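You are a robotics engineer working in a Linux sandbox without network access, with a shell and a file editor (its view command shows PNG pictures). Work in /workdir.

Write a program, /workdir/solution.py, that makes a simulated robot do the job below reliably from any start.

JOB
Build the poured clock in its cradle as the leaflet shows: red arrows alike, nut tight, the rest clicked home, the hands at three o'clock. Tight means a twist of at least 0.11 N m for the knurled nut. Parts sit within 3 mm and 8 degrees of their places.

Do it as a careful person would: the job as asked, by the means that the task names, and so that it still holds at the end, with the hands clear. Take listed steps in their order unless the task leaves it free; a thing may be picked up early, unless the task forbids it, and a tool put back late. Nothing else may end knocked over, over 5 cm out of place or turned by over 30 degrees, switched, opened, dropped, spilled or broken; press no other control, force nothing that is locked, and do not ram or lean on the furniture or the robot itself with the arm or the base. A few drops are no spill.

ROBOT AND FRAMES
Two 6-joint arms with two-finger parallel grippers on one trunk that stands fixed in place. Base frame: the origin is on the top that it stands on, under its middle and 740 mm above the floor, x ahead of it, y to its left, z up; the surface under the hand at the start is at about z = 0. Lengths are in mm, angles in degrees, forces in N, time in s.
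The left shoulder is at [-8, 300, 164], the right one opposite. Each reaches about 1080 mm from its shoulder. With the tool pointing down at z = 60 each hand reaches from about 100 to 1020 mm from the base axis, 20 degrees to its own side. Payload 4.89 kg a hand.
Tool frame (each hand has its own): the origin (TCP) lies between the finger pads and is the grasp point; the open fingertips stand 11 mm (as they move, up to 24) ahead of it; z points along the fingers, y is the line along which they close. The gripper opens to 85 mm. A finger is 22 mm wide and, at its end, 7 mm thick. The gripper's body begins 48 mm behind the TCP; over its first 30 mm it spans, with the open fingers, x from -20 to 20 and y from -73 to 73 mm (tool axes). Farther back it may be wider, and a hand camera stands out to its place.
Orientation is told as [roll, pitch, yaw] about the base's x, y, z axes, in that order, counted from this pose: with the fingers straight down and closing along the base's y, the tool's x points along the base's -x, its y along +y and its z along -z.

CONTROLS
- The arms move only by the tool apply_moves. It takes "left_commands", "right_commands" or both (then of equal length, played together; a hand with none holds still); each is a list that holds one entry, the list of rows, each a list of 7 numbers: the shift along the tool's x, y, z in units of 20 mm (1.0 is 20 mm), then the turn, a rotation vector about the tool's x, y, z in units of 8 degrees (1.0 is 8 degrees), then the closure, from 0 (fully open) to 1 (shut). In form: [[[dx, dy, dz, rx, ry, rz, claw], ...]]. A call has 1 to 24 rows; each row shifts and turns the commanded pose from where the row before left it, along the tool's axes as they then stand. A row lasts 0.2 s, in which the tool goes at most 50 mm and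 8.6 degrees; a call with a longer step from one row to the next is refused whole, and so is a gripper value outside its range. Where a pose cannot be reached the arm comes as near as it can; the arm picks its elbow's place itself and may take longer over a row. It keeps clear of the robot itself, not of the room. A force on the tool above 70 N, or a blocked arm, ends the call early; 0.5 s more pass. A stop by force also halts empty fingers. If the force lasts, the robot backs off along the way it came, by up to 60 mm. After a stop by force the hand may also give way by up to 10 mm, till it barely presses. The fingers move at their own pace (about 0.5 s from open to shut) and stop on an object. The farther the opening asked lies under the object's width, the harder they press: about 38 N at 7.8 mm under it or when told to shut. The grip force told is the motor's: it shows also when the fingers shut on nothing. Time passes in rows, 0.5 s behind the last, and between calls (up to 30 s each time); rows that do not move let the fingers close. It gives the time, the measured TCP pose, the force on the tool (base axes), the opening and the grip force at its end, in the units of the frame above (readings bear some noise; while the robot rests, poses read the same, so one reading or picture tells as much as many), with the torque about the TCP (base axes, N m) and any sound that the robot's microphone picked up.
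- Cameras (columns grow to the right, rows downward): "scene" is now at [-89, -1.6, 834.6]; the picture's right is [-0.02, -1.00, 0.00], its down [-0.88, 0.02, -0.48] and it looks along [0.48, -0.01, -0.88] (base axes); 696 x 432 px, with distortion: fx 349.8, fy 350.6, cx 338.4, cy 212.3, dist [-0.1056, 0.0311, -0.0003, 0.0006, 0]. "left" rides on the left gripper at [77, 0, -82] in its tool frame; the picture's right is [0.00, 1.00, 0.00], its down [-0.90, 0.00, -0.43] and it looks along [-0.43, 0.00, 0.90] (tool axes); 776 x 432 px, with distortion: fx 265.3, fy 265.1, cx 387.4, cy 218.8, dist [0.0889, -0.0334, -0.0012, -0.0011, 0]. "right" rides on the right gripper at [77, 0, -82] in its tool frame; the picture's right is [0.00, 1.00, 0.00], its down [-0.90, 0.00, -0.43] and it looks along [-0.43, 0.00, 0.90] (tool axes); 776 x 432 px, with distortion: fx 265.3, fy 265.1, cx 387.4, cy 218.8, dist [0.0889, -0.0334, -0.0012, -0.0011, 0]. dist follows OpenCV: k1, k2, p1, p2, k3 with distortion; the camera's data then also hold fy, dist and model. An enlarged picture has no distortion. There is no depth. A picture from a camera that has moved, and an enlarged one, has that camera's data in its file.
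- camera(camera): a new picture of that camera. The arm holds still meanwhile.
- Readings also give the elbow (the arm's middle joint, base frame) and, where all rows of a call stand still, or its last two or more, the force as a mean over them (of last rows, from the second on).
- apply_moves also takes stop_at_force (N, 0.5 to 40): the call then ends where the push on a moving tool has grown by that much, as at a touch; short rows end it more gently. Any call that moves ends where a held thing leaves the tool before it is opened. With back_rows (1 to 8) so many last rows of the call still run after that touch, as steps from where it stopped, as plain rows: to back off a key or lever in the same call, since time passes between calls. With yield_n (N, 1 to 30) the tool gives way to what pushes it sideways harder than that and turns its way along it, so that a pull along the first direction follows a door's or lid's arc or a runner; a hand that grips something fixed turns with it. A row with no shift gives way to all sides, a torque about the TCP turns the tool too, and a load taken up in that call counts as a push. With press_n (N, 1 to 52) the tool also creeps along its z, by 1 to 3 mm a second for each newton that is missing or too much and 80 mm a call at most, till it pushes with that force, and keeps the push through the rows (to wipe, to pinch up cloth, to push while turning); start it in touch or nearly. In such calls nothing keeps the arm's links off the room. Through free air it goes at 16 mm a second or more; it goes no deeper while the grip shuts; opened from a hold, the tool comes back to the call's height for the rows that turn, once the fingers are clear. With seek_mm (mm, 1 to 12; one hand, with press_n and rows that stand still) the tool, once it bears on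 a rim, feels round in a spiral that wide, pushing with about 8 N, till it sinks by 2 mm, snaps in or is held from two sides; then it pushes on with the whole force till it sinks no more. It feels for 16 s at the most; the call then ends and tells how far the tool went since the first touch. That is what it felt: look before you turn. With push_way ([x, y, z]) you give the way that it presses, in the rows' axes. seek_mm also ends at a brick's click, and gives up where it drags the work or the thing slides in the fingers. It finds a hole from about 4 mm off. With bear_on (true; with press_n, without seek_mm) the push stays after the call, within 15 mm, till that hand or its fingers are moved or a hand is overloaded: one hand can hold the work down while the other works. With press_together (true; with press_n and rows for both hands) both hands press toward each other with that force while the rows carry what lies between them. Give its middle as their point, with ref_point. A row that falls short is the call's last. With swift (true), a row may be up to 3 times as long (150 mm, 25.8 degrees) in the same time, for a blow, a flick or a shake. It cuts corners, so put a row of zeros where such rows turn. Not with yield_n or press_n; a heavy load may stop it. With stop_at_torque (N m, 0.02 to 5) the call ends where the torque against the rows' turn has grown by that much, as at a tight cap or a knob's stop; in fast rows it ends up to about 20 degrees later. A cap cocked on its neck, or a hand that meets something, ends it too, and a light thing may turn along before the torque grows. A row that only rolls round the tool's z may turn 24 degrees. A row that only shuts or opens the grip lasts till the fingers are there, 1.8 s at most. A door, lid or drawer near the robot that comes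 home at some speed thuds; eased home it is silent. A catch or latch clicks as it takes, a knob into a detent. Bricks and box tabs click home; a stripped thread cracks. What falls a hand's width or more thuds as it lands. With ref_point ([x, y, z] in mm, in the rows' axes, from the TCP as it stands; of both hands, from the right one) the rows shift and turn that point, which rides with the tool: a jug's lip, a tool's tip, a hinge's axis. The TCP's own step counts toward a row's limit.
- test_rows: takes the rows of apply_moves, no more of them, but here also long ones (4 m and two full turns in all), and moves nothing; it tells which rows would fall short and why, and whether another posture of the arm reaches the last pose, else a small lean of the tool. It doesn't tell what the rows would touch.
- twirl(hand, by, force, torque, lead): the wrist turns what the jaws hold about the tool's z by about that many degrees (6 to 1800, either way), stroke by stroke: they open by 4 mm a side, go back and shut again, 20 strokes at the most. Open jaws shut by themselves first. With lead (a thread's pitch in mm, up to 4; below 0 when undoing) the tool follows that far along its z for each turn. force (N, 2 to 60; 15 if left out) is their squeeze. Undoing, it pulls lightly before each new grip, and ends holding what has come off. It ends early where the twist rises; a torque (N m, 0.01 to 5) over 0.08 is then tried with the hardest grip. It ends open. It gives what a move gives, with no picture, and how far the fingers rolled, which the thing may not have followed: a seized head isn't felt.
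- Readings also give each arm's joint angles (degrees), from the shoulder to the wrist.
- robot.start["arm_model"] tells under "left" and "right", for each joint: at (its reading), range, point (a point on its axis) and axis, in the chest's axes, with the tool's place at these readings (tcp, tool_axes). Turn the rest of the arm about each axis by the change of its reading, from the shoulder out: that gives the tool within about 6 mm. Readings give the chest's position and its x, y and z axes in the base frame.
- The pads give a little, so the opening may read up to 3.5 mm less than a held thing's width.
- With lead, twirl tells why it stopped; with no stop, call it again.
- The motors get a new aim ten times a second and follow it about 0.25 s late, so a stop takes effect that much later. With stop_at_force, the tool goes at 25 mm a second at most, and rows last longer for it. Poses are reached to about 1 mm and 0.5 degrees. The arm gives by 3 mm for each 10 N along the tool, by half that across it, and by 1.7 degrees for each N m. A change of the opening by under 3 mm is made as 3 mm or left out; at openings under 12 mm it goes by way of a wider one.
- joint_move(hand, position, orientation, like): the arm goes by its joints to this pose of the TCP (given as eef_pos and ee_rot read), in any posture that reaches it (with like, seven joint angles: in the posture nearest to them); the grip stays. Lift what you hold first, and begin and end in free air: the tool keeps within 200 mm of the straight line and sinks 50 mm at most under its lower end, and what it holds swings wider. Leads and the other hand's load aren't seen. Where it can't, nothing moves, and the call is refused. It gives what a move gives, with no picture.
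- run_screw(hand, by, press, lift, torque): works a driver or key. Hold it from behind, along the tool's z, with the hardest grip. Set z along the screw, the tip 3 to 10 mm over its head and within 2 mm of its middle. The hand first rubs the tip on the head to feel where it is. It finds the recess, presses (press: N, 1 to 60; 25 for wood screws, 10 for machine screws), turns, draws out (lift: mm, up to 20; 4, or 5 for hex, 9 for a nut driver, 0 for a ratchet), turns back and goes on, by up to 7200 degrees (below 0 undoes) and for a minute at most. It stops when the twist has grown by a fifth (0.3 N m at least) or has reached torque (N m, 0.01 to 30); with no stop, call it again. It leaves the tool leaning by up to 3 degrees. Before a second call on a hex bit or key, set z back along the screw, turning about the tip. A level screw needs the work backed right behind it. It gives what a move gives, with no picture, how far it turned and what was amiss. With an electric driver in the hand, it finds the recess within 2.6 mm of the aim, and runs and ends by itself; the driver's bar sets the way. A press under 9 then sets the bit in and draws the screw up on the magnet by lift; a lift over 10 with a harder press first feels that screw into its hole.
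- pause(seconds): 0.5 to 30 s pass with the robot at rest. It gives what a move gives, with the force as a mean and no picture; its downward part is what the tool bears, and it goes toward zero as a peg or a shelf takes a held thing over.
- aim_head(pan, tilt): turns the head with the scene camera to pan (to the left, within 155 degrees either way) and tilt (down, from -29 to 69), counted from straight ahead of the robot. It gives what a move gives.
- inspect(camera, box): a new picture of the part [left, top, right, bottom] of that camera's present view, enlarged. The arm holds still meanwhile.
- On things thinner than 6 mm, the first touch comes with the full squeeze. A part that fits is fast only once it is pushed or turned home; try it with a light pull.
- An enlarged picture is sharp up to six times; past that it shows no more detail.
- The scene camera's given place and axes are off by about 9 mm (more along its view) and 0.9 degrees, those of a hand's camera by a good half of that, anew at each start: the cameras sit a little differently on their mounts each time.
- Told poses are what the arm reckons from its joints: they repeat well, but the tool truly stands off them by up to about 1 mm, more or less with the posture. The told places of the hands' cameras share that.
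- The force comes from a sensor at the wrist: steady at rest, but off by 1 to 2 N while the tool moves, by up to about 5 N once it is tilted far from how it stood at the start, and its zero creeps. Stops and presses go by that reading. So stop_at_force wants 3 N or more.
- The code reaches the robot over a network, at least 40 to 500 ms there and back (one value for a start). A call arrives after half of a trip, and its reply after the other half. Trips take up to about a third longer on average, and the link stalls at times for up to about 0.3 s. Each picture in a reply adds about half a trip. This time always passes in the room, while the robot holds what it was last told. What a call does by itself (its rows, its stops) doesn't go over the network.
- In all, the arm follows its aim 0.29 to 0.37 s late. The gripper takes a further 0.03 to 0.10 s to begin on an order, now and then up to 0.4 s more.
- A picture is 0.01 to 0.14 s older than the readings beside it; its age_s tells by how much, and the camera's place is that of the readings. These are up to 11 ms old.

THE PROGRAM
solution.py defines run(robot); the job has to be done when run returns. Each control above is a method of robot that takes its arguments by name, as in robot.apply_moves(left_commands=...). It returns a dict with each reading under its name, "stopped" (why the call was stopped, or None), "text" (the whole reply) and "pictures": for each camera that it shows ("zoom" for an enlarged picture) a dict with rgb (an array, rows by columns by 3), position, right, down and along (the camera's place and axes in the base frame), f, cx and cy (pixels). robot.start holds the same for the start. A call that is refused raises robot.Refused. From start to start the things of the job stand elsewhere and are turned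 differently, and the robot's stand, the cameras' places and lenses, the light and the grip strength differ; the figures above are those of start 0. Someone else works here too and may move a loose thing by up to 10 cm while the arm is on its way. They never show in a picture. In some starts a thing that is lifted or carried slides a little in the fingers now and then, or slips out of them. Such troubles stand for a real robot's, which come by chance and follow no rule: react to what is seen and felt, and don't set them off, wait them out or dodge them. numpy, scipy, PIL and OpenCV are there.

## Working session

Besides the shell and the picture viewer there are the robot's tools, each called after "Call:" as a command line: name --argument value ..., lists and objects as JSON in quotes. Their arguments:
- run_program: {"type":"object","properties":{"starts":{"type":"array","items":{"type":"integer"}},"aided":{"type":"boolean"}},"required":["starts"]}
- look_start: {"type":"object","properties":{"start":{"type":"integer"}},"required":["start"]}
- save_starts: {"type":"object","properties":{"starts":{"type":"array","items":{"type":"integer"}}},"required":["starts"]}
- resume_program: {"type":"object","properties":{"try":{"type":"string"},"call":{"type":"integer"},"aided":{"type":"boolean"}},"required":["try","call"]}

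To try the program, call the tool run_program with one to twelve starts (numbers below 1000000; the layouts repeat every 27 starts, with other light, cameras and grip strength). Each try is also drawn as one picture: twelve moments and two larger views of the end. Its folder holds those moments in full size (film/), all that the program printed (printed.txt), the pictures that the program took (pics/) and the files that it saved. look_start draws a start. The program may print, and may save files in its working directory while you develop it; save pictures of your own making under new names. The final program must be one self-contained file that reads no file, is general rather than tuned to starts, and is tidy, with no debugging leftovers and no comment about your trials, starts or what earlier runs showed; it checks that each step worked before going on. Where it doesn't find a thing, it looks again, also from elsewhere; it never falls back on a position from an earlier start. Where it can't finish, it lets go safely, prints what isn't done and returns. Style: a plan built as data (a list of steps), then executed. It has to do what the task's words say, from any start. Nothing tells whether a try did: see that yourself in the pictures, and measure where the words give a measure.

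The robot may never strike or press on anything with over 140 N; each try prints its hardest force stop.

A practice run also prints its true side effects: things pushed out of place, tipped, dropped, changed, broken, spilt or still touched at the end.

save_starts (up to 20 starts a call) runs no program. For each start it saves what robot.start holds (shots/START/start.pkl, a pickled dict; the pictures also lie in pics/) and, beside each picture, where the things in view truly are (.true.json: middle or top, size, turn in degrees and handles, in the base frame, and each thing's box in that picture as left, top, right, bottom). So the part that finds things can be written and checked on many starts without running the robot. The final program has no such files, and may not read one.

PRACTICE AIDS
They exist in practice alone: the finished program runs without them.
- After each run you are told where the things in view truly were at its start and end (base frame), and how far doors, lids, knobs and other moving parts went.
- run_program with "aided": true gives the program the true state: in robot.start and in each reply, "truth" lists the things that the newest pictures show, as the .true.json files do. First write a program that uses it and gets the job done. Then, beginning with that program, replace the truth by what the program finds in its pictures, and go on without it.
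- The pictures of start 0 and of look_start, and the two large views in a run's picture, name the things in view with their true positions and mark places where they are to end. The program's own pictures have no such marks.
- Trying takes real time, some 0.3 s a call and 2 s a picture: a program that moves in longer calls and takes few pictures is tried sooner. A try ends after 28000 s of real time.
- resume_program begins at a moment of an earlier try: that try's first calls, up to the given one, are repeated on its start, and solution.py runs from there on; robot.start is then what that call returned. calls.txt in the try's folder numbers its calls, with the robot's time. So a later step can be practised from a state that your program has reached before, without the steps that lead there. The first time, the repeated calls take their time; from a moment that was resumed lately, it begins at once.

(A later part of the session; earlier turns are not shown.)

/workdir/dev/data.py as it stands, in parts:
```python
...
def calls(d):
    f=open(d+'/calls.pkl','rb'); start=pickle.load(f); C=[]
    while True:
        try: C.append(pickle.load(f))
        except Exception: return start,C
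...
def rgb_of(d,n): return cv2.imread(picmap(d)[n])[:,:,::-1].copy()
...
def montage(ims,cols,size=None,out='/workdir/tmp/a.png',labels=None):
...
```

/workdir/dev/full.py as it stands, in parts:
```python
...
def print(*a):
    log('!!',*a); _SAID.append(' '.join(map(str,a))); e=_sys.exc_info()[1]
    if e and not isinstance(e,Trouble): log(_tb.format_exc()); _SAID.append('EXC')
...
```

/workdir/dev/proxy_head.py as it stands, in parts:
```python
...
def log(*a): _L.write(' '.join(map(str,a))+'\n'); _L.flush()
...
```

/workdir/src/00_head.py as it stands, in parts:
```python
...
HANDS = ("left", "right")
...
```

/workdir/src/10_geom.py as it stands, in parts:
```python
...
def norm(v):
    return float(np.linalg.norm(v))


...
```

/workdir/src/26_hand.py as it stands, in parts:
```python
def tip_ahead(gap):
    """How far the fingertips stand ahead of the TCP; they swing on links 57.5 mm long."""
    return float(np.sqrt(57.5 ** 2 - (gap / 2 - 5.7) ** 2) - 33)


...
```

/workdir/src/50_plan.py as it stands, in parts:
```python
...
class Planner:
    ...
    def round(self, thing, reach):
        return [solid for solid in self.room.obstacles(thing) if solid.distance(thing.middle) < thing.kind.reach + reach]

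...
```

```bash
cd /workdir; grep -h "^!!" runs/048_start*/log.txt | sed 's/[0-9] of/N of/' | cut -c1-150 | sort | uniq -c | sort -rn; n=$(grep -n "^STEP 3" runs/048_start137/log.txt | cut -d: -f1); sed -n "$n,$((n+62))p" runs/048_start137/log.txt | cut -c1-250
```

```text
      7 !! lay the face on it, red arrows alike: the face is nowhere to be seen
      6 !! click small marker N of 8 home: a part slipped out of the fingers
      2 !! click small marker N of 8 home: the small marker is no longer in the fingers
      2 !! click large marker N of 4 home: the large marker is no longer where it was
      1 !! screw the nut tight: a part slipped out of the fingers
      1 !! put the washer on the shaft: the fingers did not get hold of the washer
      1 !! put the washer on the shaft: a part slipped out of the fingers
      1 !! lay the face on it, red arrows alike: the hands get no hold on the face
      1 !! click small marker N of 8 home: the fingers did not get hold of the small marker
      1 !! click large marker N of 4 home: a part slipped out of the fingers
STEP 3 294 lay the face on it, red arrows alike real970 cpu139
>> find_face 
295 test_ t=  every row is in reach
296 apply t=500.8  L11 p[360.1 358.9 239.3] r[-0.2 -0.1 0.1] F[0.6 0.9 0.1] g23.7/0 
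297 inspe t= {'camera': 'left'} 
<< find_face [315.4 358.6 69.1] 27.3 3s
298 test_ t=  every row is in reach
299 apply t=508.3  L24 p[-52.5 845.5 549.8] r[0.1 0.0 0.1] F[0.9 -0.2 -0.1] g23.7/0 
300 apply t=509.4  L2 p[-124.1 819.5 550.0] r[0.2 -0.2 0.1] F[1.0 0.3 0.0] g23.7/0 
301 test_ t=  every row is in reach
302 apply t=515.4  L24 p[392.7 545.9 287.6] r[0.0 0.0 -39.6] F[1.4 0.1 0.2] g59.5/0 
303 apply t=518.6  L8 p[310.7 473.7 146.2] r[-0.2 -0.2 -87.3] F[1.3 0.2 -0.1] g59.5/0 
304 apply t=519.9  L3 p[309.6 472.3 147.0] r[0.3 0.3 -87.3] F[1.1 -0.1 -0.2] g59.5/0 
305 apply t=521.3  L3 p[309.4 473.4 146.0] r[-0.2 -0.2 -87.3] F[0.5 0.2 0.1] g59.5/0 
306 test_ t=  every row is in reach
307 apply t=527.3  R24 p[426.5 -409.9 344.8] r[0.4 0.2 21.6] F[-0.3 0.0 -0.3] g60.5/0 
308 apply t=531.8  R19 p[315.6 247.1 146.8] r[0.3 -0.1 93.0] F[-0.5 0.8 0.1] g60.5/0 
309 apply t=533.1  R3 p[319.6 245.7 146.9] r[-0.2 -0.1 93.0] F[-0.7 0.4 0.1] g60.5/0 
310 apply t=534.4  R3 p[320.6 244.8 146.0] r[-0.2 -0.1 93.0] F[-0.8 0.5 0.0] g60.5/0 
311 test_ t=  every row is in reach
312 inspe t= {'camera': 'left'} 
313 inspe t= {'camera': 'right'} 
314 apply t=536.3  L2 p[310.1 472.9 101.0] r[-0.3 -0.2 -87.3] F[0.6 -0.1 0.2] g59.5/0 R2 p[320.7 244.9 101.4] r[0.3 -0.1 92.5] F[-0.8 0.3 0.1] g60.5/0 
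315 apply t=538.4 {'stop_at_force': 6} L7 p[310.1 473.2 76.4] r[-0.2 -0.2 -87.3] F[0.7 0.0 0.3] g59.5/0 R7 p[320.7 245.1 76.6] r[0.3 -0.2 92.5] F[-0.5 0.1 0.3] g60.5/0 
316 apply t=540.5  L7 p[310.0 466.6 76.4] r[-0.2 -0.2 -87.3] F[0.9 0.0 -0.5] g59.5/0 R7 p[320.8 251.5 76.3] r[0.3 -0.2 92.5] F[-0.6 -0.1 -0.3] g60.5/0 
317 apply t=542.1  L4 p[310.0 464.0 76.3] r[-0.2 -0.2 -87.2] F[0.9 1.8 -0.1] g59.5/0 R4 p[320.5 253.3 76.6] r[0.3 -0.2 92.5] F[-0.7 -1.5 -0.4] g60.5/0 
318 apply t=543.6  L4 p[310.2 462.0 76.2] r[-0.2 -0.2 -87.3] F[0.6 0.8 0.2] g59.5/0 R4 p[319.8 255.5 77.1] r[0.4 -0.1 92.7] F[-0.4 -2.4 2.2] g60.8/1 
319 apply t=544.9  L3 p[310.1 460.9 76.3] r[-0.2 -0.2 -87.3] F[0.5 0.7 0.1] g59.5/0 R3 p[319.8 256.0 77.4] r[0.4 -0.1 92.7] F[-0.4 -2.8 3.0] g60.8/0 
320 apply t=546.2  L3 p[310.0 460.3 76.3] r[-0.2 -0.2 -87.3] F[0.9 0.6 0.1] g59.5/0 R3 p[319.9 256.8 78.3] r[0.2 -0.1 92.9] F[-0.7 -3.3 4.6] g60.8/1 
321 apply t=547.6  L3 p[311.3 459.0 76.3] r[-0.2 -0.2 -87.3] F[0.9 0.3 0.3] g59.5/0 R3 p[319.8 257.6 78.0] r[0.3 -0.1 92.9] F[-0.8 -4.2 5.2] g60.8/1 
322 apply t=548.9  L3 p[311.0 458.2 76.3] r[-0.2 -0.2 -87.3] F[0.7 0.0 0.4] g59.5/0 R3 p[319.8 258.9 78.2] r[0.2 -0.1 92.9] F[-1.2 -4.0 5.3] g60.8/2 
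323 apply t=550.2  L3 p[311.0 457.2 76.3] r[-0.2 -0.2 -87.3] F[0.8 -0.4 0.6] g59.5/0 R3 p[320.0 260.2 78.2] r[0.2 -0.2 92.9] F[-1.2 -3.0 4.8] g60.8/1 
324 apply t=551.5  L3 p[311.1 456.2 76.4] r[-0.2 -0.2 -87.3] F[0.9 -0.0 0.3] g59.5/0 R3 p[320.1 260.6 78.2] r[0.2 -0.1 92.9] F[-1.2 -3.8 4.6] g60.8/1 
325 apply t=553.6  L7 p[310.3 471.9 76.2] r[-0.2 -0.2 -87.2] F[0.8 -0.3 -0.1] g59.5/0 R7 p[320.3 245.7 76.5] r[-0.1 -0.2 92.7] F[-0.1 0.5 0.1] g60.5/0 
326 apply t=555.4  L5 p[310.3 471.9 156.3] r[-0.2 -0.2 -87.3] F[0.4 0.0 -0.1] g59.5/0 R5 p[320.2 245.5 156.2] r[0.0 -0.1 92.7] F[-0.6 -0.1 -0.0] g60.5/0 
!! lay the face on it, red arrows alike: the hands get no hold on the face
327 test_ t=  every row is in reach
328 apply t=561.9  L24 p[59.2 858.7 550.4] r[0.1 -0.2 0.2] F[0.1 0.2 -0.3] g59.5/0 
329 apply t=563.6  L5 p[-127.5 816.7 549.8] r[0.3 -0.5 0.2] F[1.1 0.3 0.6] g59.5/0 
330 test_ t=  every row is in reach
331 apply t=569.3  R24 p[421.7 -673.2 434.6] r[0.2 -0.3 0.0] F[-0.4 0.0 -0.1] g60.5/0 
332 apply t=574.1  R16 p[-123.2 -820.5 549.5] r[0.1 0.1 0.1] F[0.1 0.2 0.1] g60.5/0 
>> find_face 
333 test_ t=  every row is in reach
334 apply t=579.9  L24 p[397.5 451.7 300.9] r[0.3 -0.1 0.2] F[0.7 0.2 -0.2] g59.5/0 
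335 apply t=581.6  L5 p[361.1 358.7 239.0] r[0.2 0.0 0.2] F[0.8 -0.6 -0.5] g59.5/0 
336 inspe t= {'camera': 'left'} 
337 test_ t=  every row is in reach
338 apply t=584.5  L4 p[393.3 407.9 239.3] r[0.2 -0.1 0.2] F[0.5 -0.2 -0.4] g59.5/0 
339 inspe t= {'camera': 'left'} 
340 test_ t=  every row is in reach
341 apply t=588.0  L10 p[337.5 319.6 238.7] r[0.3 0.2 -59.9] F[0.8 0.5 -0.2] g59.5/0 
342 inspe t= {'camera': 'left'} 
343 test_ t=  every row is in reach
344 apply t=590.0  L4 p[370.7 369.1 238.8] r[0.3 0.1 -59.9] F[0.4 0.5 0.1] g59.5/0 
345 inspe t= {'camera': 'left'} 
346 test_ t=  every row is in reach
347 apply t=593.3  L10 p[424.7 320.6 239.5] r[0.1 -0.1 -0.1] F[0.6 0.3 -0.2] g59.5/0 
348 inspe t= {'camera': 'left'} 
349 test_ t=  every row is in reach
350 apply t=596.5  L10 p[402.1 281.7 238.8] r[0.3 0.0 -59.7] F[0.8 0.3 -0.2] g59.5/0 
351 inspe t= {'camera': 'left'} 
352 test_ t=  every row is in reach
```

View /workdir/runs/048_start137/film.png

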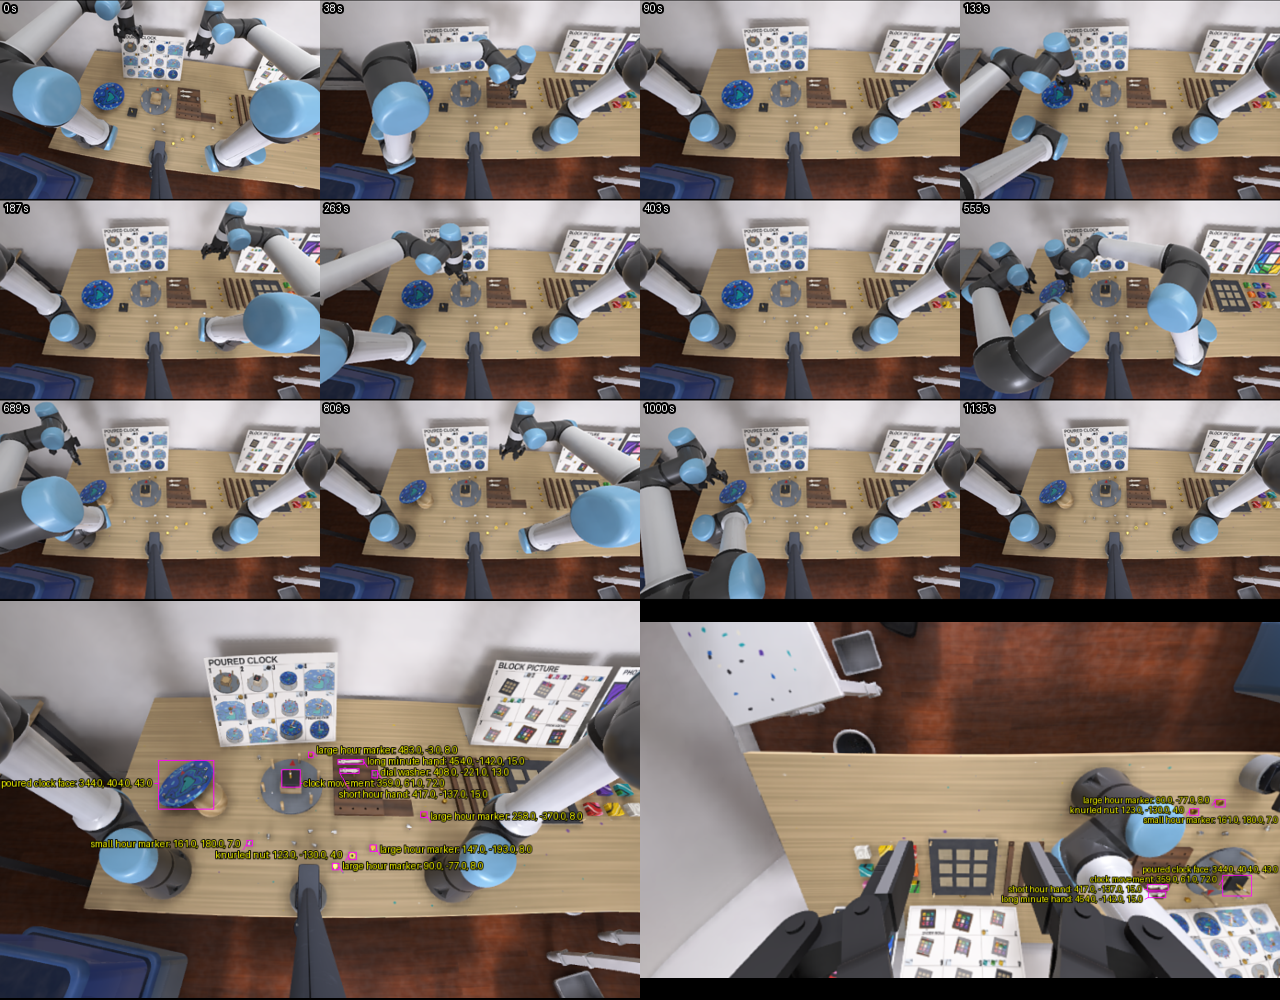

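```bash
cd /workdir && cat > tmp/x.py <<'EOF'
from data import *
d='/workdir/runs/048_start137'
s,C=calls(d)
for c in C:
    if c[0] in (316,317,318,319,320,322,324,325):
        r=c[3]; print(c[0],r.get('heard'),[ (h,r.get(h+'_mean force'),r[h+'_wrist_torque']) for h in HANDS]); 
        if c[0] in (318,): print(r['text'][:900])
cp=None
ims=[rgb_of(d,n) for n in (297,312,313,336)]
montage(ims,2,(640,360))
print(tip_ahead(60))
EOF
dev/py ../tmp/x.py; ls runs/048_start137/film; cat src/26_hand.py | head -50
```

```text
316 None [('left', [0.89, 0.01, -0.51], [0.0, 0.13, 0.0]), ('right', [-0.61, -0.15, -0.35], [0.02, -0.07, -0.01])]
317 None [('left', [0.88, 1.84, -0.05], [-0.07, 0.07, 0.02]), ('right', [-0.73, -1.49, -0.42], [-0.04, -0.12, 0.0])]
318 None [('left', [0.55, 0.81, 0.17], [-0.12, 0.1, 0.01]), ('right', [-0.39, -2.35, 2.19], [-0.03, 0.05, 0.07])]
time_s: 543.6
left_eef_pos: [310.2, 462.0, 76.2]
left_ee_rot: [-0.2, -0.2, -87.3]
left_force: [0.6, 0.8, 0.2]
left_mean force: [0.55, 0.81, 0.17]
left_wrist_torque: [-0.12, 0.1, 0.01]
left_finger_gap: 59.5
left_finger_force: 0.0
left_joint angles: [-41.4, -30.0, 0.0, 153.0, 122.7, 90.0, -128.7]
left_elbow: [-93.9, 274.1, 532.0]
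right_eef_pos: [319.8, 255.5, 77.1]
right_ee_rot: [0.4, -0.1, 92.7]
right_force: [-0.3, -2.2, 2.3]
right_mean force: [-0.39, -2.35, 2.19]
right_wrist_torque: [-0.03, 0.05, 0.07]
right_finger_gap: 60.8
right_finger_force: 0.9
right_joint angles: [58.1, 38.2, 0.0, 79.0, 117.0, 89.6, -34.5]
right_elbow: [193.0, -193.0, 498.2]
left joints allow a turn about the tool's z of: [40.0, -300.0]
right joints allow a turn about the tool's z of: [210.0, -140.0]
chest position: [-0.0, -0.1, 163.9]
chest axes: [[1.0, 0.0, 0.0], [0.0, 1.0, 0.0], [0.0, 0.0, 1.0]]
head pan, tilt: [
319 None [('left', [0.45, 0.67, 0.07], [-0.09, 0.12, 0.02]), ('right', [-0.37, -2.76, 3.02], [-0.04, -0.03, 0.08])]
320 None [('left', [0.89, 0.57, 0.07], [-0.09, 0.16, 0.0]), ('right', [-0.66, -3.33, 4.56], [0.02, 0.03, 0.1])]
322 None [('left', [0.71, 0.0, 0.4], [0.01, 0.11, 0.01]), ('right', [-1.16, -4.0, 5.27], [-0.05, 0.02, 0.16])]
324 None [('left', [0.89, -0.02, 0.29], [-0.01, 0.13, -0.01]), ('right', [-1.23, -3.79, 4.63], [-0.01, 0.05, 0.12])]
325 None [('left', None, [0.05, 0.12, 0.0]), ('right', None, [-0.08, 0.01, 0.0])]
19.112954243642726
00_0s.png
01_38s.png
02_90s.png
03_133s.png
04_187s.png
05_263s.png
06_403s.png
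07_555s.png
08_689s.png
09_806s.png
10_1000s.png
11_1135s.png
def tip_ahead(gap):
    """How far the fingertips stand ahead of the TCP; they swing on links 57.5 mm long."""
    return float(np.sqrt(57.5 ** 2 - (gap / 2 - 5.7) ** 2) - 33)


def fingers(gap):
    """Boxes round both fingers as spans along the tool's axes."""
    tip, inner = tip_ahead(gap), gap / 2
    sections = [(PAD / 2, 7, 0, 7), (PAD / 2, 12.5, 7, 30), (14, 21, 30, 38), (14, 31, 38, 57), (19.5, 14, 38, 57)]
    return [((-width, width), sorted((side * inner, side * (inner + thickness))), (tip - back, tip - front))
            for width, thickness, front, back in sections for side in (-1, 1)]


def body(gap):
    """Boxes round the rest of the gripper, its camera and the wrist."""
    links = 63 + 10 * gap / FULL_GAP
    return [((-20, 20), sorted((side * 12, side * (gap / 2 + 40))), (-48, min(tip_ahead(gap) - 57, -40))) for side in (-1, 1)] + [
        ((-20, 20), (-links, links), (-95, -48)), ((-40, 40), (-42, 42), (-160, -75)), ((-58, -35), (-25, 25), (-118, -73)),
        ((35, 100), (-23, 23), (-125, -74)), ((-50, 50), (-50, 50), (-290, -160))]


def skin(boxes, spacing):
    """Points all over the surface of boxes."""
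    points = []
    for spans in boxes:
        grid = np.stack(np.meshgrid(*[np.linspace(a, b, int((b - a) / spacing) + 2) for a, b in spans]), -1)
        outer = np.ones(grid.shape[:3], bool)
        outer[1:-1, 1:-1, 1:-1] = False
        points.append(grid[outer])
    return np.concatenate(points)


@lru_cache(maxsize=None)
def hand_skin(gap, spacing):
    """Points all over a hand, closer together on the fingers."""
    return np.concatenate([skin(fingers(gap), spacing), skin(body(gap), 3 * spacing)])


@lru_cache(maxsize=None)
def hand_outline():
    """A few points on the open hand, without the wrist."""
    return skin(fingers(FULL_GAP / 2)[:2] + body(FULL_GAP)[:-1], 30)


@lru_cache(maxsize=None)
def finger_skin(gap, width):
    """Points all over the fingers before they shut on a part, and on their tips once they have."""
    return np.concatenate([skin(fingers(gap)[2:], 4), skin(fingers(gap)[:2] + fingers(width)[:2], 2.5)])
```

View /workdir/tmp/a.png

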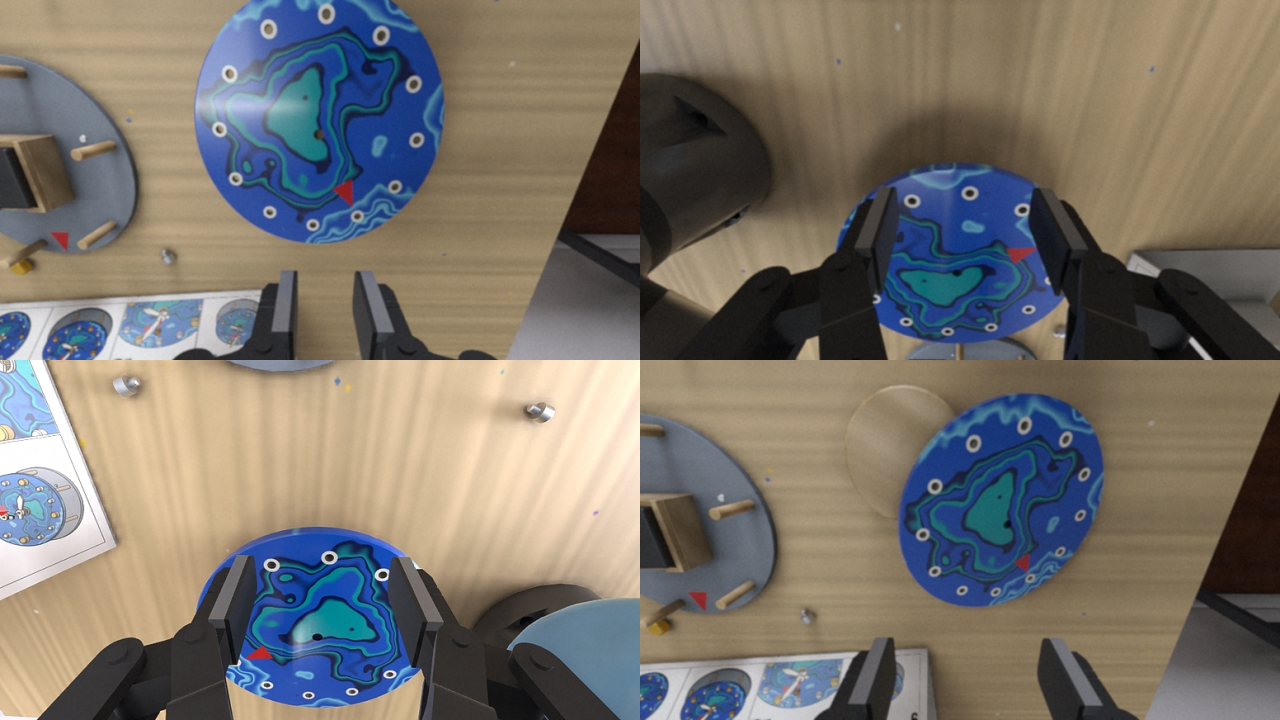

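```bash
cd /workdir && cat > tmp/x.py <<'EOF'
import glob,re
import numpy as np
rows=[]
for f in sorted(glob.glob('/workdir/runs/0[34]*/log.txt')):
    L=open(f).read().splitlines()
    for i,l in enumerate(L):
        if "{'stop_at_force': 6} L7" in l and ' R7 ' in l and 'inspe' in L[i-2]:
            seq=[]
            for m in L[i:i+12]:
                a=re.findall(r'p\[([^\]]*)\] r\[([^\]]*)\] F\[([^\]]*)\]',m)
                if len(a)<2: break
                v=np.array([[list(map(float,x.split())) for x in h] for h in a])
                if seq and v[0,0,2]>seq[0][0,0,2]+5: break
                seq.append(v)
            seq=np.array(seq); n=seq[0,0,0]-seq[0,1,0]; n/=np.linalg.norm(n)
            F=seq[:,:,2]-seq[0,:,2]
            print(f.split('/')[3][:12].replace('start',''),f'z{seq[0,0,0,2]:.0f}',' '.join(f'{a[0]@n:.0f}/{-a[1]@n:.0f}' for a in F[1:]),'| Fz',np.round(F[-1,:,2]).astype(int))
EOF
python3 tmp/x.py | tail -75
```

```text
032_70 z73 1/1 6/7 11/12 13/14 16/16 | Fz [-1  0]
033_71 z77 1/0 5/3 9/8 13/12 18/15 | Fz [2 1]
033_73 z75 0/-0 1/0 6/6 9/8 12/11 16/16 | Fz [-1  1]
033_74 z76 0/0 2/2 8/8 10/11 14/14 18/18 | Fz [1 1]
033_76 z75 0/-1 3/2 8/7 12/11 13/13 16/16 | Fz [0 1]
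033_77 z78 0/0 2/3 7/9 10/10 14/14 16/16 | Fz [0 0]
033_78 z78 0/-0 2/1 2/0 2/0 3/-0 3/-1 4/-0 3/-0 2/1 -1/-0 | Fz [0 0]
033_80 z79 0/0 2/1 8/7 12/11 15/14 | Fz [0 1]
033_82 z77 0/0 2/1 6/8 11/11 12/13 15/17 | Fz [0 1]
033_91 z78 1/0 3/1 9/7 10/10 13/12 16/14 | Fz [2 2]
033_92 z76 0/1 7/7 12/13 14/14 19/18 | Fz [-1  2]
033_95 z77 0/0 2/2 8/7 11/11 13/13 17/16 | Fz [1 0]
033_97 z76 -0/0 1/1 6/7 9/10 12/13 17/17 | Fz [-1  1]
035_102 z76 0/0 5/6 9/11 13/14 17/17 | Fz [0 2]
035_106 z76 0/0 4/4 11/10 15/14 | Fz [-1  1]
035_107 z75 0/0 3/3 8/7 11/10 14/13 14/16 | Fz [-1  2]
035_81 z77 0/1 4/4 11/10 13/11 15/13 18/17 | Fz [0 2]
035_83 z76 -0/1 1/1 6/7 10/11 14/14 17/17 | Fz [0 3]
035_84 z76 1/-0 3/3 8/8 10/10 14/15 | Fz [-1  0]
035_85 z76 -1/1 6/6 10/11 13/13 15/16 | Fz [0 2]
035_87 z75 0/1 4/4 9/10 12/13 14/14 18/18 | Fz [0 1]
035_88 z77 -0/0 1/2 7/7 11/11 15/15 | Fz [0 2]
035_89 z76 0/1 1/1 3/4 5/6 8/9 11/12 14/15 16/18 | Fz [0 2]
035_94 z77 0/0 3/2 7/6 11/9 11/12 15/15 | Fz [-1  0]
035_99 z76 0/0 3/4 9/9 11/11 13/14 17/18 | Fz [-1  0]
037_1 z77 3/3 8/7 15/14 19/17 | Fz [1 2]
037_12 z76 0/-0 0/0 0/0 4/4 7/7 9/9 13/13 16/17 | Fz [0 2]
037_2 z76 -0/0 2/3 9/9 11/11 14/14 17/18 | Fz [-1  0]
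037_5 z76 0/0 2/0 8/8 10/10 14/13 17/17 | Fz [0 2]
037_7 z77 -0/-0 1/-0 6/6 8/8 11/11 15/13 16/16 | Fz [0 2]
037_9 z78 1/0 2/2 9/9 13/11 15/15 | Fz [2 0]
038_1 z75 1/2 7/7 13/14 16/16 | Fz [0 1]
038_12 z76 -0/0 2/2 9/8 11/12 14/15 | Fz [-1  2]
038_2 z77 -0/0 2/3 7/7 10/10 14/14 17/17 | Fz [0 2]
038_5 z78 -0/1 3/4 9/9 11/12 14/14 | Fz [ 0 -1]
038_7 z78 1/-0 3/2 7/7 12/10 14/14 15/17 | Fz [1 3]
038_7 z76 1/-1 2/2 8/6 12/9 15/12 18/16 | Fz [0 3]
038_9 z77 1/0 4/4 9/10 12/11 15/15 | Fz [1 0]
044_108 z76 0/0 3/4 10/10 12/13 14/15 | Fz [0 0]
044_109 z75 0/0 7/6 12/12 16/14 | Fz [-1  1]
044_110 z77 0/-0 3/3 7/7 10/10 13/14 17/17 | Fz [-1  1]
044_111 z76 0/0 3/3 10/10 13/14 15/15 | Fz [-1  0]
044_113 z77 -0/-0 1/0 6/6 10/9 10/10 14/14 18/18 | Fz [0 2]
044_114 z74 0/1 6/7 13/14 17/17 | Fz [0 1]
044_115 z78 1/0 2/3 8/7 12/11 16/14 | Fz [0 2]
044_116 z77 0/1 1/0 2/1 4/4 8/7 9/7 12/11 17/15 | Fz [0 2]
044_117 z76 -0/-0 -0/-0 6/5 9/8 13/12 14/13 19/17 | Fz [2 1]
044_118 z77 0/0 3/1 8/6 11/9 14/13 17/16 | Fz [2 0]
044_119 z77 0/-0 4/4 9/9 12/10 14/13 18/17 | Fz [0 2]
045_120 z77 0/0 1/0 6/5 10/9 11/11 14/14 | Fz [1 0]
045_121 z77 1/0 7/7 14/13 16/16 | Fz [0 2]
045_122 z76 1/1 6/6 11/11 13/14 17/17 | Fz [0 1]
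045_123 z76 -0/0 4/5 11/10 14/14 17/18 | Fz [-1  3]
045_124 z76 0/1 1/0 5/5 7/7 10/9 13/13 16/16 | Fz [-2  0]
045_125 z75 0/1 0/1 4/5 8/8 9/11 14/14 18/17 | Fz [2 1]
045_126 z78 0/0 1/1 7/7 8/7 11/11 13/13 17/17 | Fz [0 1]
045_127 z74 0/1 6/6 10/10 12/13 16/16 | Fz [0 1]
045_128 z76 0/1 4/3 11/9 15/13 17/16 | Fz [3 2]
045_129 z78 1/1 4/3 8/8 10/10 13/14 17/17 | Fz [0 2]
045_130 z75 -0/-0 2/1 7/7 10/11 13/13 15/16 | Fz [-2 -1]
045_131 z74 0/0 1/1 7/7 11/10 12/13 16/16 | Fz [0 1]
046_110 z76 0/0 2/3 7/7 12/13 15/16 | Fz [0 1]
046_123 z76 -0/0 2/2 10/11 11/11 15/16 | Fz [0 1]
048_132 z76 0/0 3/3 9/8 12/12 16/14 | Fz [0 1]
048_133 z77 -0/0 2/2 8/8 11/11 15/15 | Fz [0 1]
048_134 z76 1/0 2/2 8/8 12/11 15/15 | Fz [-1  0]
048_135 z76 1/0 2/2 8/8 10/10 14/14 | Fz [0 2]
048_136 z77 1/0 2/2 7/7 11/11 14/14 | Fz [-1 -1]
048_137 z76 -0/0 2/2 1/3 1/3 1/3 0/4 -0/4 -0/3 -0/4 -0/-0 | Fz [0 0]
048_138 z76 -0/1 3/3 7/8 10/10 13/13 17/16 | Fz [0 0]
048_139 z77 0/-0 3/4 10/10 13/13 15/16 | Fz [0 2]
048_140 z76 0/0 3/3 9/8 12/12 17/17 | Fz [-1  0]
048_141 z76 -1/-0 2/3 8/8 11/11 13/14 17/17 | Fz [0 2]
048_142 z76 -0/0 2/3 8/9 11/12 15/16 | Fz [1 2]
048_143 z76 0/-0 3/1 8/6 11/10 14/13 15/15 | Fz [1 0]
```

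```bash
cd /workdir; grep -h "^!! lay the face" runs/0*/log.txt | cut -c1-120 | sort | uniq -c
```

```text
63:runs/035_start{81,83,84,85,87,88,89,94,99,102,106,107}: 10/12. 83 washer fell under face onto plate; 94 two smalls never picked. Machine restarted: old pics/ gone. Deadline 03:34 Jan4
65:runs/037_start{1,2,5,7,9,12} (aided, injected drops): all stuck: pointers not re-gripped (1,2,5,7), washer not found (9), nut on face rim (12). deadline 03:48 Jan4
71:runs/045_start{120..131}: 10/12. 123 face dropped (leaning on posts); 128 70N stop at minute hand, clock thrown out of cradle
      1 !! lay the face on it, red arrows alike: a part slipped out of the fingers
      2 !! lay the face on it, red arrows alike: the face did not arrive over the shaft
      1 !! lay the face on it, red arrows alike: the face did not come along
      3 !! lay the face on it, red arrows alike: the face does not go over the shaft
     22 !! lay the face on it, red arrows alike: the face is nowhere to be seen
     13 !! lay the face on it, red arrows alike: the hands cannot reach round the face
      2 !! lay the face on it, red arrows alike: the hands get no hold on the face
      6 !! lay the face on it, red arrows alike: the right hand was held up: fell short
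```

```bash
cd /workdir && n=$(grep -n "get no hold on the face" runs/033_start78/log.txt | head -1 | cut -d: -f1); sed -n "$((n-22)),$((n+1))p" runs/033_start78/log.txt | cut -c1-300; ls runs/033_start78 | head -30;  grep -n "a part slipped" runs/0*/log.txt | grep "lay the face"; grep -n "did not come along" runs/0*/log.txt
```

```text
323 test_ t=  every row is in reach
324 apply t=538.2  L24 p[406.1 477.2 262.8] r[0.1 0.2 -39.7] F[-0.2 0.2 0.4] g60.0/0 
325 apply t=540.2  L6 p[363.2 374.3 147.2] r[0.1 -0.2 -71.2] F[0.5 -0.3 0.2] g60.0/0 
326 test_ t=  every row is in reach
327 apply t=546.9  R24 p[454.1 -414.5 342.8] r[-0.1 0.2 27.1] F[-0.1 1.3 0.4] g60.5/0 
328 apply t=551.0  R17 p[435.5 157.6 145.9] r[0.2 0.4 108.8] F[0.6 1.7 -0.1] g60.5/0 
329 test_ t=  every row is in reach
330 inspe t= {'camera': 'left'} 
331 inspe t= {'camera': 'right'} 
332 apply t=552.8  L2 p[363.5 374.5 102.1] r[0.1 -0.2 -71.2] F[0.1 -0.1 0.6] g60.0/0 R2 p[436.2 157.6 101.4] r[0.2 0.4 108.8] F[0.2 1.1 0.3] g60.5/0 
333 apply t=554.9 {'stop_at_force': 6} L7 p[363.6 374.4 77.6] r[0.1 -0.2 -71.2] F[0.0 0.0 0.8] g60.0/0 R7 p[436.2 157.3 76.3] r[0.2 0.3 108.8] F[0.6 0.7 0.0] g60.5/0 
334 apply t=557.1  L7 p[365.9 367.9 77.6] r[0.1 -0.2 -71.2] F[-0.1 0.1 0.4] g60.0/0 R7 p[434.2 163.8 76.4] r[0.2 0.3 108.8] F[0.7 0.9 0.1] g60.5/0 
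335 apply t=558.6  L4 p[365.9 367.1 77.7] r[0.1 -0.2 -71.2] F[-0.8 1.9 0.4] g60.0/0 R4 p[434.6 164.2 76.8] r[0.3 0.2 108.6] F[1.8 -0.3 0.3] g60.0/0 
336 apply t=560.1  L4 p[367.2 364.4 78.1] r[0.1 -0.2 -71.3] F[-1.0 2.1 1.2] g60.0/0 R4 p[433.0 168.0 76.5] r[0.2 0.3 108.8] F[0.8 0.5 0.1] g60.5/0 
337 apply t=561.4  L3 p[367.2 363.6 78.0] r[0.1 -0.2 -71.3] F[-0.5 2.1 0.7] g60.0/0 R3 p[432.1 169.0 76.4] r[0.2 0.3 108.8] F[1.0 0.7 -0.5] g60.5/0 
338 apply t=562.7  L3 p[367.3 362.9 78.3] r[0.0 -0.2 -71.3] F[-0.6 3.2 3.0] g60.0/0 R3 p[432.0 169.9 76.3] r[0.2 0.3 108.8] F[0.9 1.3 0.1] g60.5/0 
339 apply t=564.0  L3 p[368.0 361.2 78.1] r[0.0 -0.2 -71.3] F[-1.5 2.4 2.6] g60.0/0 R3 p[432.1 171.1 76.3] r[0.2 0.4 108.8] F[0.8 1.4 0.1] g60.5/0 
340 apply t=565.4  L3 p[368.1 360.9 78.1] r[0.0 -0.2 -71.3] F[-0.9 3.4 3.1] g60.0/1 R3 p[431.0 171.1 76.5] r[0.2 0.3 108.8] F[0.9 1.1 0.0] g60.5/0 
341 apply t=566.7  L3 p[368.7 359.5 78.0] r[0.0 -0.2 -71.4] F[-1.6 3.0 3.5] g60.5/1 R3 p[430.9 172.1 76.4] r[0.2 0.3 108.8] F[0.7 0.8 -0.1] g60.5/0 
342 apply t=568.0  L3 p[368.8 358.7 78.1] r[0.1 -0.2 -71.3] F[-0.7 2.1 1.5] g60.0/1 R3 p[431.0 172.9 76.2] r[0.2 0.3 108.8] F[1.1 0.3 -0.3] g60.5/0 
343 apply t=570.1  L7 p[363.5 373.6 77.3] r[0.1 -0.3 -71.2] F[0.2 -0.5 0.6] g60.0/0 R7 p[435.7 158.1 76.1] r[0.2 0.3 108.8] F[0.7 1.0 -0.4] g60.5/0 
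344 apply t=571.4  L3 p[363.1 373.3 157.6] r[0.2 -0.2 -71.2] F[0.1 -0.1 0.0] g60.0/0 R3 p[435.1 158.3 156.4] r[0.2 0.3 108.8] F[0.9 1.3 -0.6] g60.5/0 
!! lay the face on it, red arrows alike: the hands get no hold on the face
345 test_ t=  every row is in reach
calls.pkl
calls.txt
cp_0.pkl
cp_157.pkl
cp_280.pkl
cp_312.pkl
film.png
ident.pkl
log.txt
printed.txt
solution.py
runs/032_start70/log.txt:476:!! lay the face on it, red arrows alike: a part slipped out of the fingers
runs/038_start7/log.txt:409:!! lay the face on it, red arrows alike: the face did not come along
```

```bash
cd /workdir && sed -n 462,477p runs/032_start70/log.txt | cut -c1-420; echo; sed -n 397,430p runs/038_start7/log.txt | cut -c1-330; cat runs/033_start78/printed.txt | head; ls runs/048_start137; grep -c . runs/048_start137/calls.txt; sed -n 315,320p runs/048_start137/calls.txt
```

```text
329 inspe t= {'camera': 'right'} 
330 apply t=534.0  L2 p[476.0 497.9 97.5] r[-0.4 -0.5 -120.9] F[0.0 -0.5 0.6] g60.0/0 R2 p[365.6 298.9 98.1] r[0.1 0.5 58.7] F[0.1 -0.3 0.4] g60.3/0 
331 apply t=536.1 {'stop_at_force': 6} L7 p[476.5 498.3 73.4] r[-0.4 -0.5 -120.9] F[0.1 -0.1 0.2] g60.0/0 R7 p[365.4 299.2 73.8] r[0.0 0.5 58.7] F[0.3 -0.2 0.4] g60.3/0 
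332 apply t=538.2  L7 p[473.4 492.4 73.3] r[-0.3 -0.5 -120.8] F[1.0 0.7 0.4] g60.3/0 R7 p[368.6 304.8 73.3] r[0.1 0.5 58.8] F[-1.0 -1.1 0.2] g60.3/1 
333 apply t=539.8  L4 p[473.6 491.8 73.4] r[-0.3 -0.2 -120.5] F[5.0 4.1 -0.9] g60.3/0 R4 p[368.5 305.5 73.3] r[0.1 0.6 59.1] F[-4.3 -5.1 0.6] g60.3/1 
334 apply t=541.3  L4 p[473.1 491.5 73.6] r[-0.2 0.0 -120.2] F[8.8 7.7 -0.3] g60.9/2 R4 p[368.4 306.0 73.1] r[0.2 0.8 59.5] F[-8.3 -8.9 1.5] g60.9/2 
335 apply t=542.6  L3 p[473.4 491.5 73.8] r[-0.2 0.1 -120.1] F[10.3 8.8 -0.1] g60.9/2 R3 p[368.2 306.9 72.8] r[0.2 0.9 59.6] F[-9.7 -10.6 1.9] g60.9/2 
336 apply t=543.9  L3 p[473.5 491.2 74.3] r[-0.1 0.2 -119.9] F[12.8 11.1 -0.6] g60.9/2 R3 p[368.0 307.3 72.7] r[0.2 1.0 59.8] F[-12.0 -11.9 0.5] g61.2/2 
337 apply t=546.5  L9 p[473.4 490.7 123.8] r[-0.2 0.2 -119.8] F[13.1 11.2 -1.0] g60.9/2 R9 p[367.9 307.2 121.1] r[0.2 0.9 59.9] F[-12.3 -11.3 -1.2] g61.2/2 
338 apply t=549.8  L19 p[476.2 294.2 124.7] r[0.2 0.6 -162.1] F[18.7 1.2 -1.0] g61.2/3 R19 p[273.5 228.9 121.9] r[-0.2 1.0 15.6] F[-17.4 0.1 -1.3] g60.9/2 left hand out of reach, approached as far as the arm can: row 13 (row 13: the arm would meet the other arm; short by 12.0 mm and 2.0 degrees)
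339 apply t=551.8  L2 p[478.4 298.2 126.8] r[0.0 0.5 -161.7] F[32.3 4.3 -0.4] g60.9/2 R2 p[277.0 233.3 126.0] r[0.0 0.3 17.2] F[-31.4 -4.1 -0.2] g61.5/14 
340 apply t=553.9  L13 p[482.1 358.4 126.4] r[0.1 0.3 -148.7] F[2.5 0.4 -0.4] g60.0/0 R13 p[299.4 250.5 125.5] r[0.0 0.7 29.7] F[-1.4 -0.3 -1.3] g62.9/0 stopped in row 5 (right hand): the held thing left the tool; the commanded pose is now the measured one
341 apply t=556.0  L7 p[495.7 366.3 127.6] r[0.1 0.1 -149.2] F[0.2 -0.2 -0.2] g60.0/0 R7 p[285.8 242.7 126.4] r[0.0 0.7 29.7] F[0.5 -0.1 -0.2] g60.0/0 
342 apply t=557.3  L3 p[495.4 366.3 207.0] r[0.1 0.2 -149.2] F[0.1 0.1 -0.1] g60.0/0 R3 p[285.4 242.8 206.6] r[0.0 0.6 29.7] F[0.6 0.3 -0.5] g60.0/0 
!! lay the face on it, red arrows alike: a part slipped out of the fingers
343 test_ t=  every row is in reach

280 apply t=548.1  L7 p[389.0 330.5 78.3] r[0.2 0.1 -77.5] F[-0.4 1.3 1.1] g60.3/0 R7 p[432.8 117.8 77.5] r[-0.3 0.0 102.0] F[-0.1 -0.5 -0.1] g59.9/0 
281 apply t=549.8  L4 p[390.2 328.9 78.3] r[0.2 0.2 -77.7] F[-1.0 2.9 1.2] g60.3/0 R4 p[432.0 119.8 77.5] r[-0.3 0.0 102.1] F[0.5 -2.5 -0.0] g59.9/0 
282 apply t=551.4  L4 p[389.9 328.5 78.3] r[0.2 0.4 -77.9] F[-1.7 7.4 1.3] g60.3/0 R4 p[432.5 120.0 77.4] r[-0.3 0.2 102.3] F[1.0 -7.5 0.8] g59.9/1 
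283 apply t=552.8  L3 p[389.7 328.1 78.5] r[0.5 0.6 -78.2] F[-2.7 12.0 1.4] g60.3/0 R3 p[432.4 120.1 77.4] r[-0.2 0.4 102.5] F[2.2 -10.8 1.3] g59.9/0 
284 apply t=554.2  L3 p[390.3 327.4 78.6] r[0.4 0.8 -78.5] F[-3.2 14.3 1.3] g60.3/0 R3 p[432.5 120.1 77.3] r[-0.2 0.5 102.6] F[2.3 -14.1 1.7] g60.3/1 
285 apply t=555.7  L3 p[390.2 327.4 78.5] r[0.4 0.8 -78.5] F[-3.3 15.2 1.4] g60.3/0 R3 p[432.8 120.3 77.3] r[-0.1 0.6 102.8] F[2.5 -16.9 2.2] g60.3/1 
286 apply t=558.4  L9 p[390.6 323.6 127.8] r[0.4 0.1 -77.7] F[-0.0 0.4 0.4] g60.3/0 R9 p[431.1 124.6 126.9] r[-0.3 -0.1 102.0] F[-0.2 0.2 -0.4] g59.9/0 
287 apply t=559.4  L1 p[390.5 323.6 127.8] r[0.4 0.1 -77.7] F[0.0 0.6 0.3] g60.3/0 R1 p[431.1 124.6 126.9] r[-0.3 0.0 102.0] F[-0.1 0.3 -0.6] g59.9/0 
288 apply t=560.4  L1 p[390.5 323.6 127.8] r[0.4 0.1 -77.7] F[0.0 0.6 0.3] g60.3/0 R1 p[431.1 124.6 126.9] r[-0.3 0.0 102.0] F[-0.0 0.3 -0.6] g59.9/0 
289 apply t=563.6 {'stop_at_force': 6} L14 p[390.6 323.9 88.4] r[0.3 0.1 -77.7] F[-0.3 0.2 0.6] g60.3/0 R14 p[431.8 125.0 88.1] r[-0.2 -0.1 102.0] F[-0.5 0.4 0.3] g59.9/0 stopped in row 13 (right hand): the force on the tool changed by as much as was asked; the commanded pose now lies on the row's line, as far along as the tool 
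290 apply t=565.9  L7 p[387.0 339.1 88.4] r[0.4 0.1 -77.7] F[0.3 0.4 1.0] g60.3/0 R7 p[434.8 109.4 87.5] r[-0.4 -0.1 102.0] F[0.4 0.9 0.3] g59.9/0 
291 apply t=567.8  L5 p[386.6 339.0 168.9] r[0.4 0.1 -77.7] F[-0.3 0.1 0.5] g60.3/0 R5 p[434.4 109.0 167.2] r[-0.3 0.0 102.0] F[-0.4 -0.6 -0.0] g59.9/0 
!! lay the face on it, red arrows alike: the face did not come along
292 test_ t=  every row is in reach
293 apply t=573.6  L24 p[21.8 858.0 550.3] r[0.2 -0.3 -0.1] F[-0.5 0.7 0.6] g60.3/0 
294 apply t=575.3  L4 p[-125.9 818.7 550.1] r[0.3 -0.3 -0.1] F[-0.1 0.3 0.8] g60.3/0 
295 test_ t=  every row is in reach
296 apply t=581.1  R24 p[312.7 -779.4 495.5] r[0.0 0.1 0.0] F[-0.4 -0.1 0.4] g59.9/0 
297 apply t=585.3  R12 p[-123.7 -818.9 552.4] r[-0.1 0.2 0.0] F[-0.7 -0.5 -0.2] g59.9/0 
>> find_face 
298 test_ t=  every row is in reach
299 apply t=591.3  L24 p[456.6 413.3 321.4] r[0.1 0.1 -0.1] F[0.0 0.7 1.2] g60.3/0 
300 apply t=593.5  L7 p[453.3 222.2 238.2] r[0.0 0.1 -0.1] F[-0.0 -0.2 0.4] g60.3/0 
301 inspe t= {'camera': 'left'} 
<< find_face [407.5 224.2 69.6] 18.4 6s
302 test_ t=  every row is in reach
303 apply t=600.2  L24 p[22.8 858.0 550.8] r[0.2 -0.3 -0.1] F[-0.2 0.6 1.0] g60.3/0 
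304 apply t=601.9  L4 p[-125.7 818.7 550.7] r[0.3 -0.3 -0.1] F[-0.2 0.2 0.5] g60.3/0 
305 test_ t=  every row is in reach
306 apply t=607.7  L24 p[428.4 483.3 286.9] r[0.0 0.3 -37.2] F[-0.5 0.8 0.9] g60.3/0 
307 apply t=610.1  L8 p[391.0 336.7 146.2] r[-0.1 0.3 -81.8] F[0.2 -0.1 0.5] g60.3/0 
308 test_ t=  every row is in reach
309 apply t=616.1  R24 p[451.1 -417.2 337.0] r[0.1 0.0 26.0] F[-0.5 -0.4 0.4] g59.9/0 
310 apply t=620.1  R16 p[424.6 111.3 146.8] r[0.3 0.1 98.3] F[-0.3 0.0 -0.0] g59.9/0 
s nowhere to be seen | the face is nowhere to be seen | the face is nowhere to be seen | the face is nowhere to be seen | the face is nowhere to be seen | the face is nowhere to be seen | GAVE UP at 3
real 1357 s
calls.pkl
calls.txt
cp_0.pkl
cp_141.pkl
cp_258.pkl
cp_294.pkl
film
film.png
ident.pkl
log.txt
pics
printed.txt
solution.py
748
315 538.4 s apply_moves
316 540.5 s apply_moves
317 542.1 s apply_moves
318 543.6 s apply_moves
319 544.9 s apply_moves
320 546.2 s apply_moves
```

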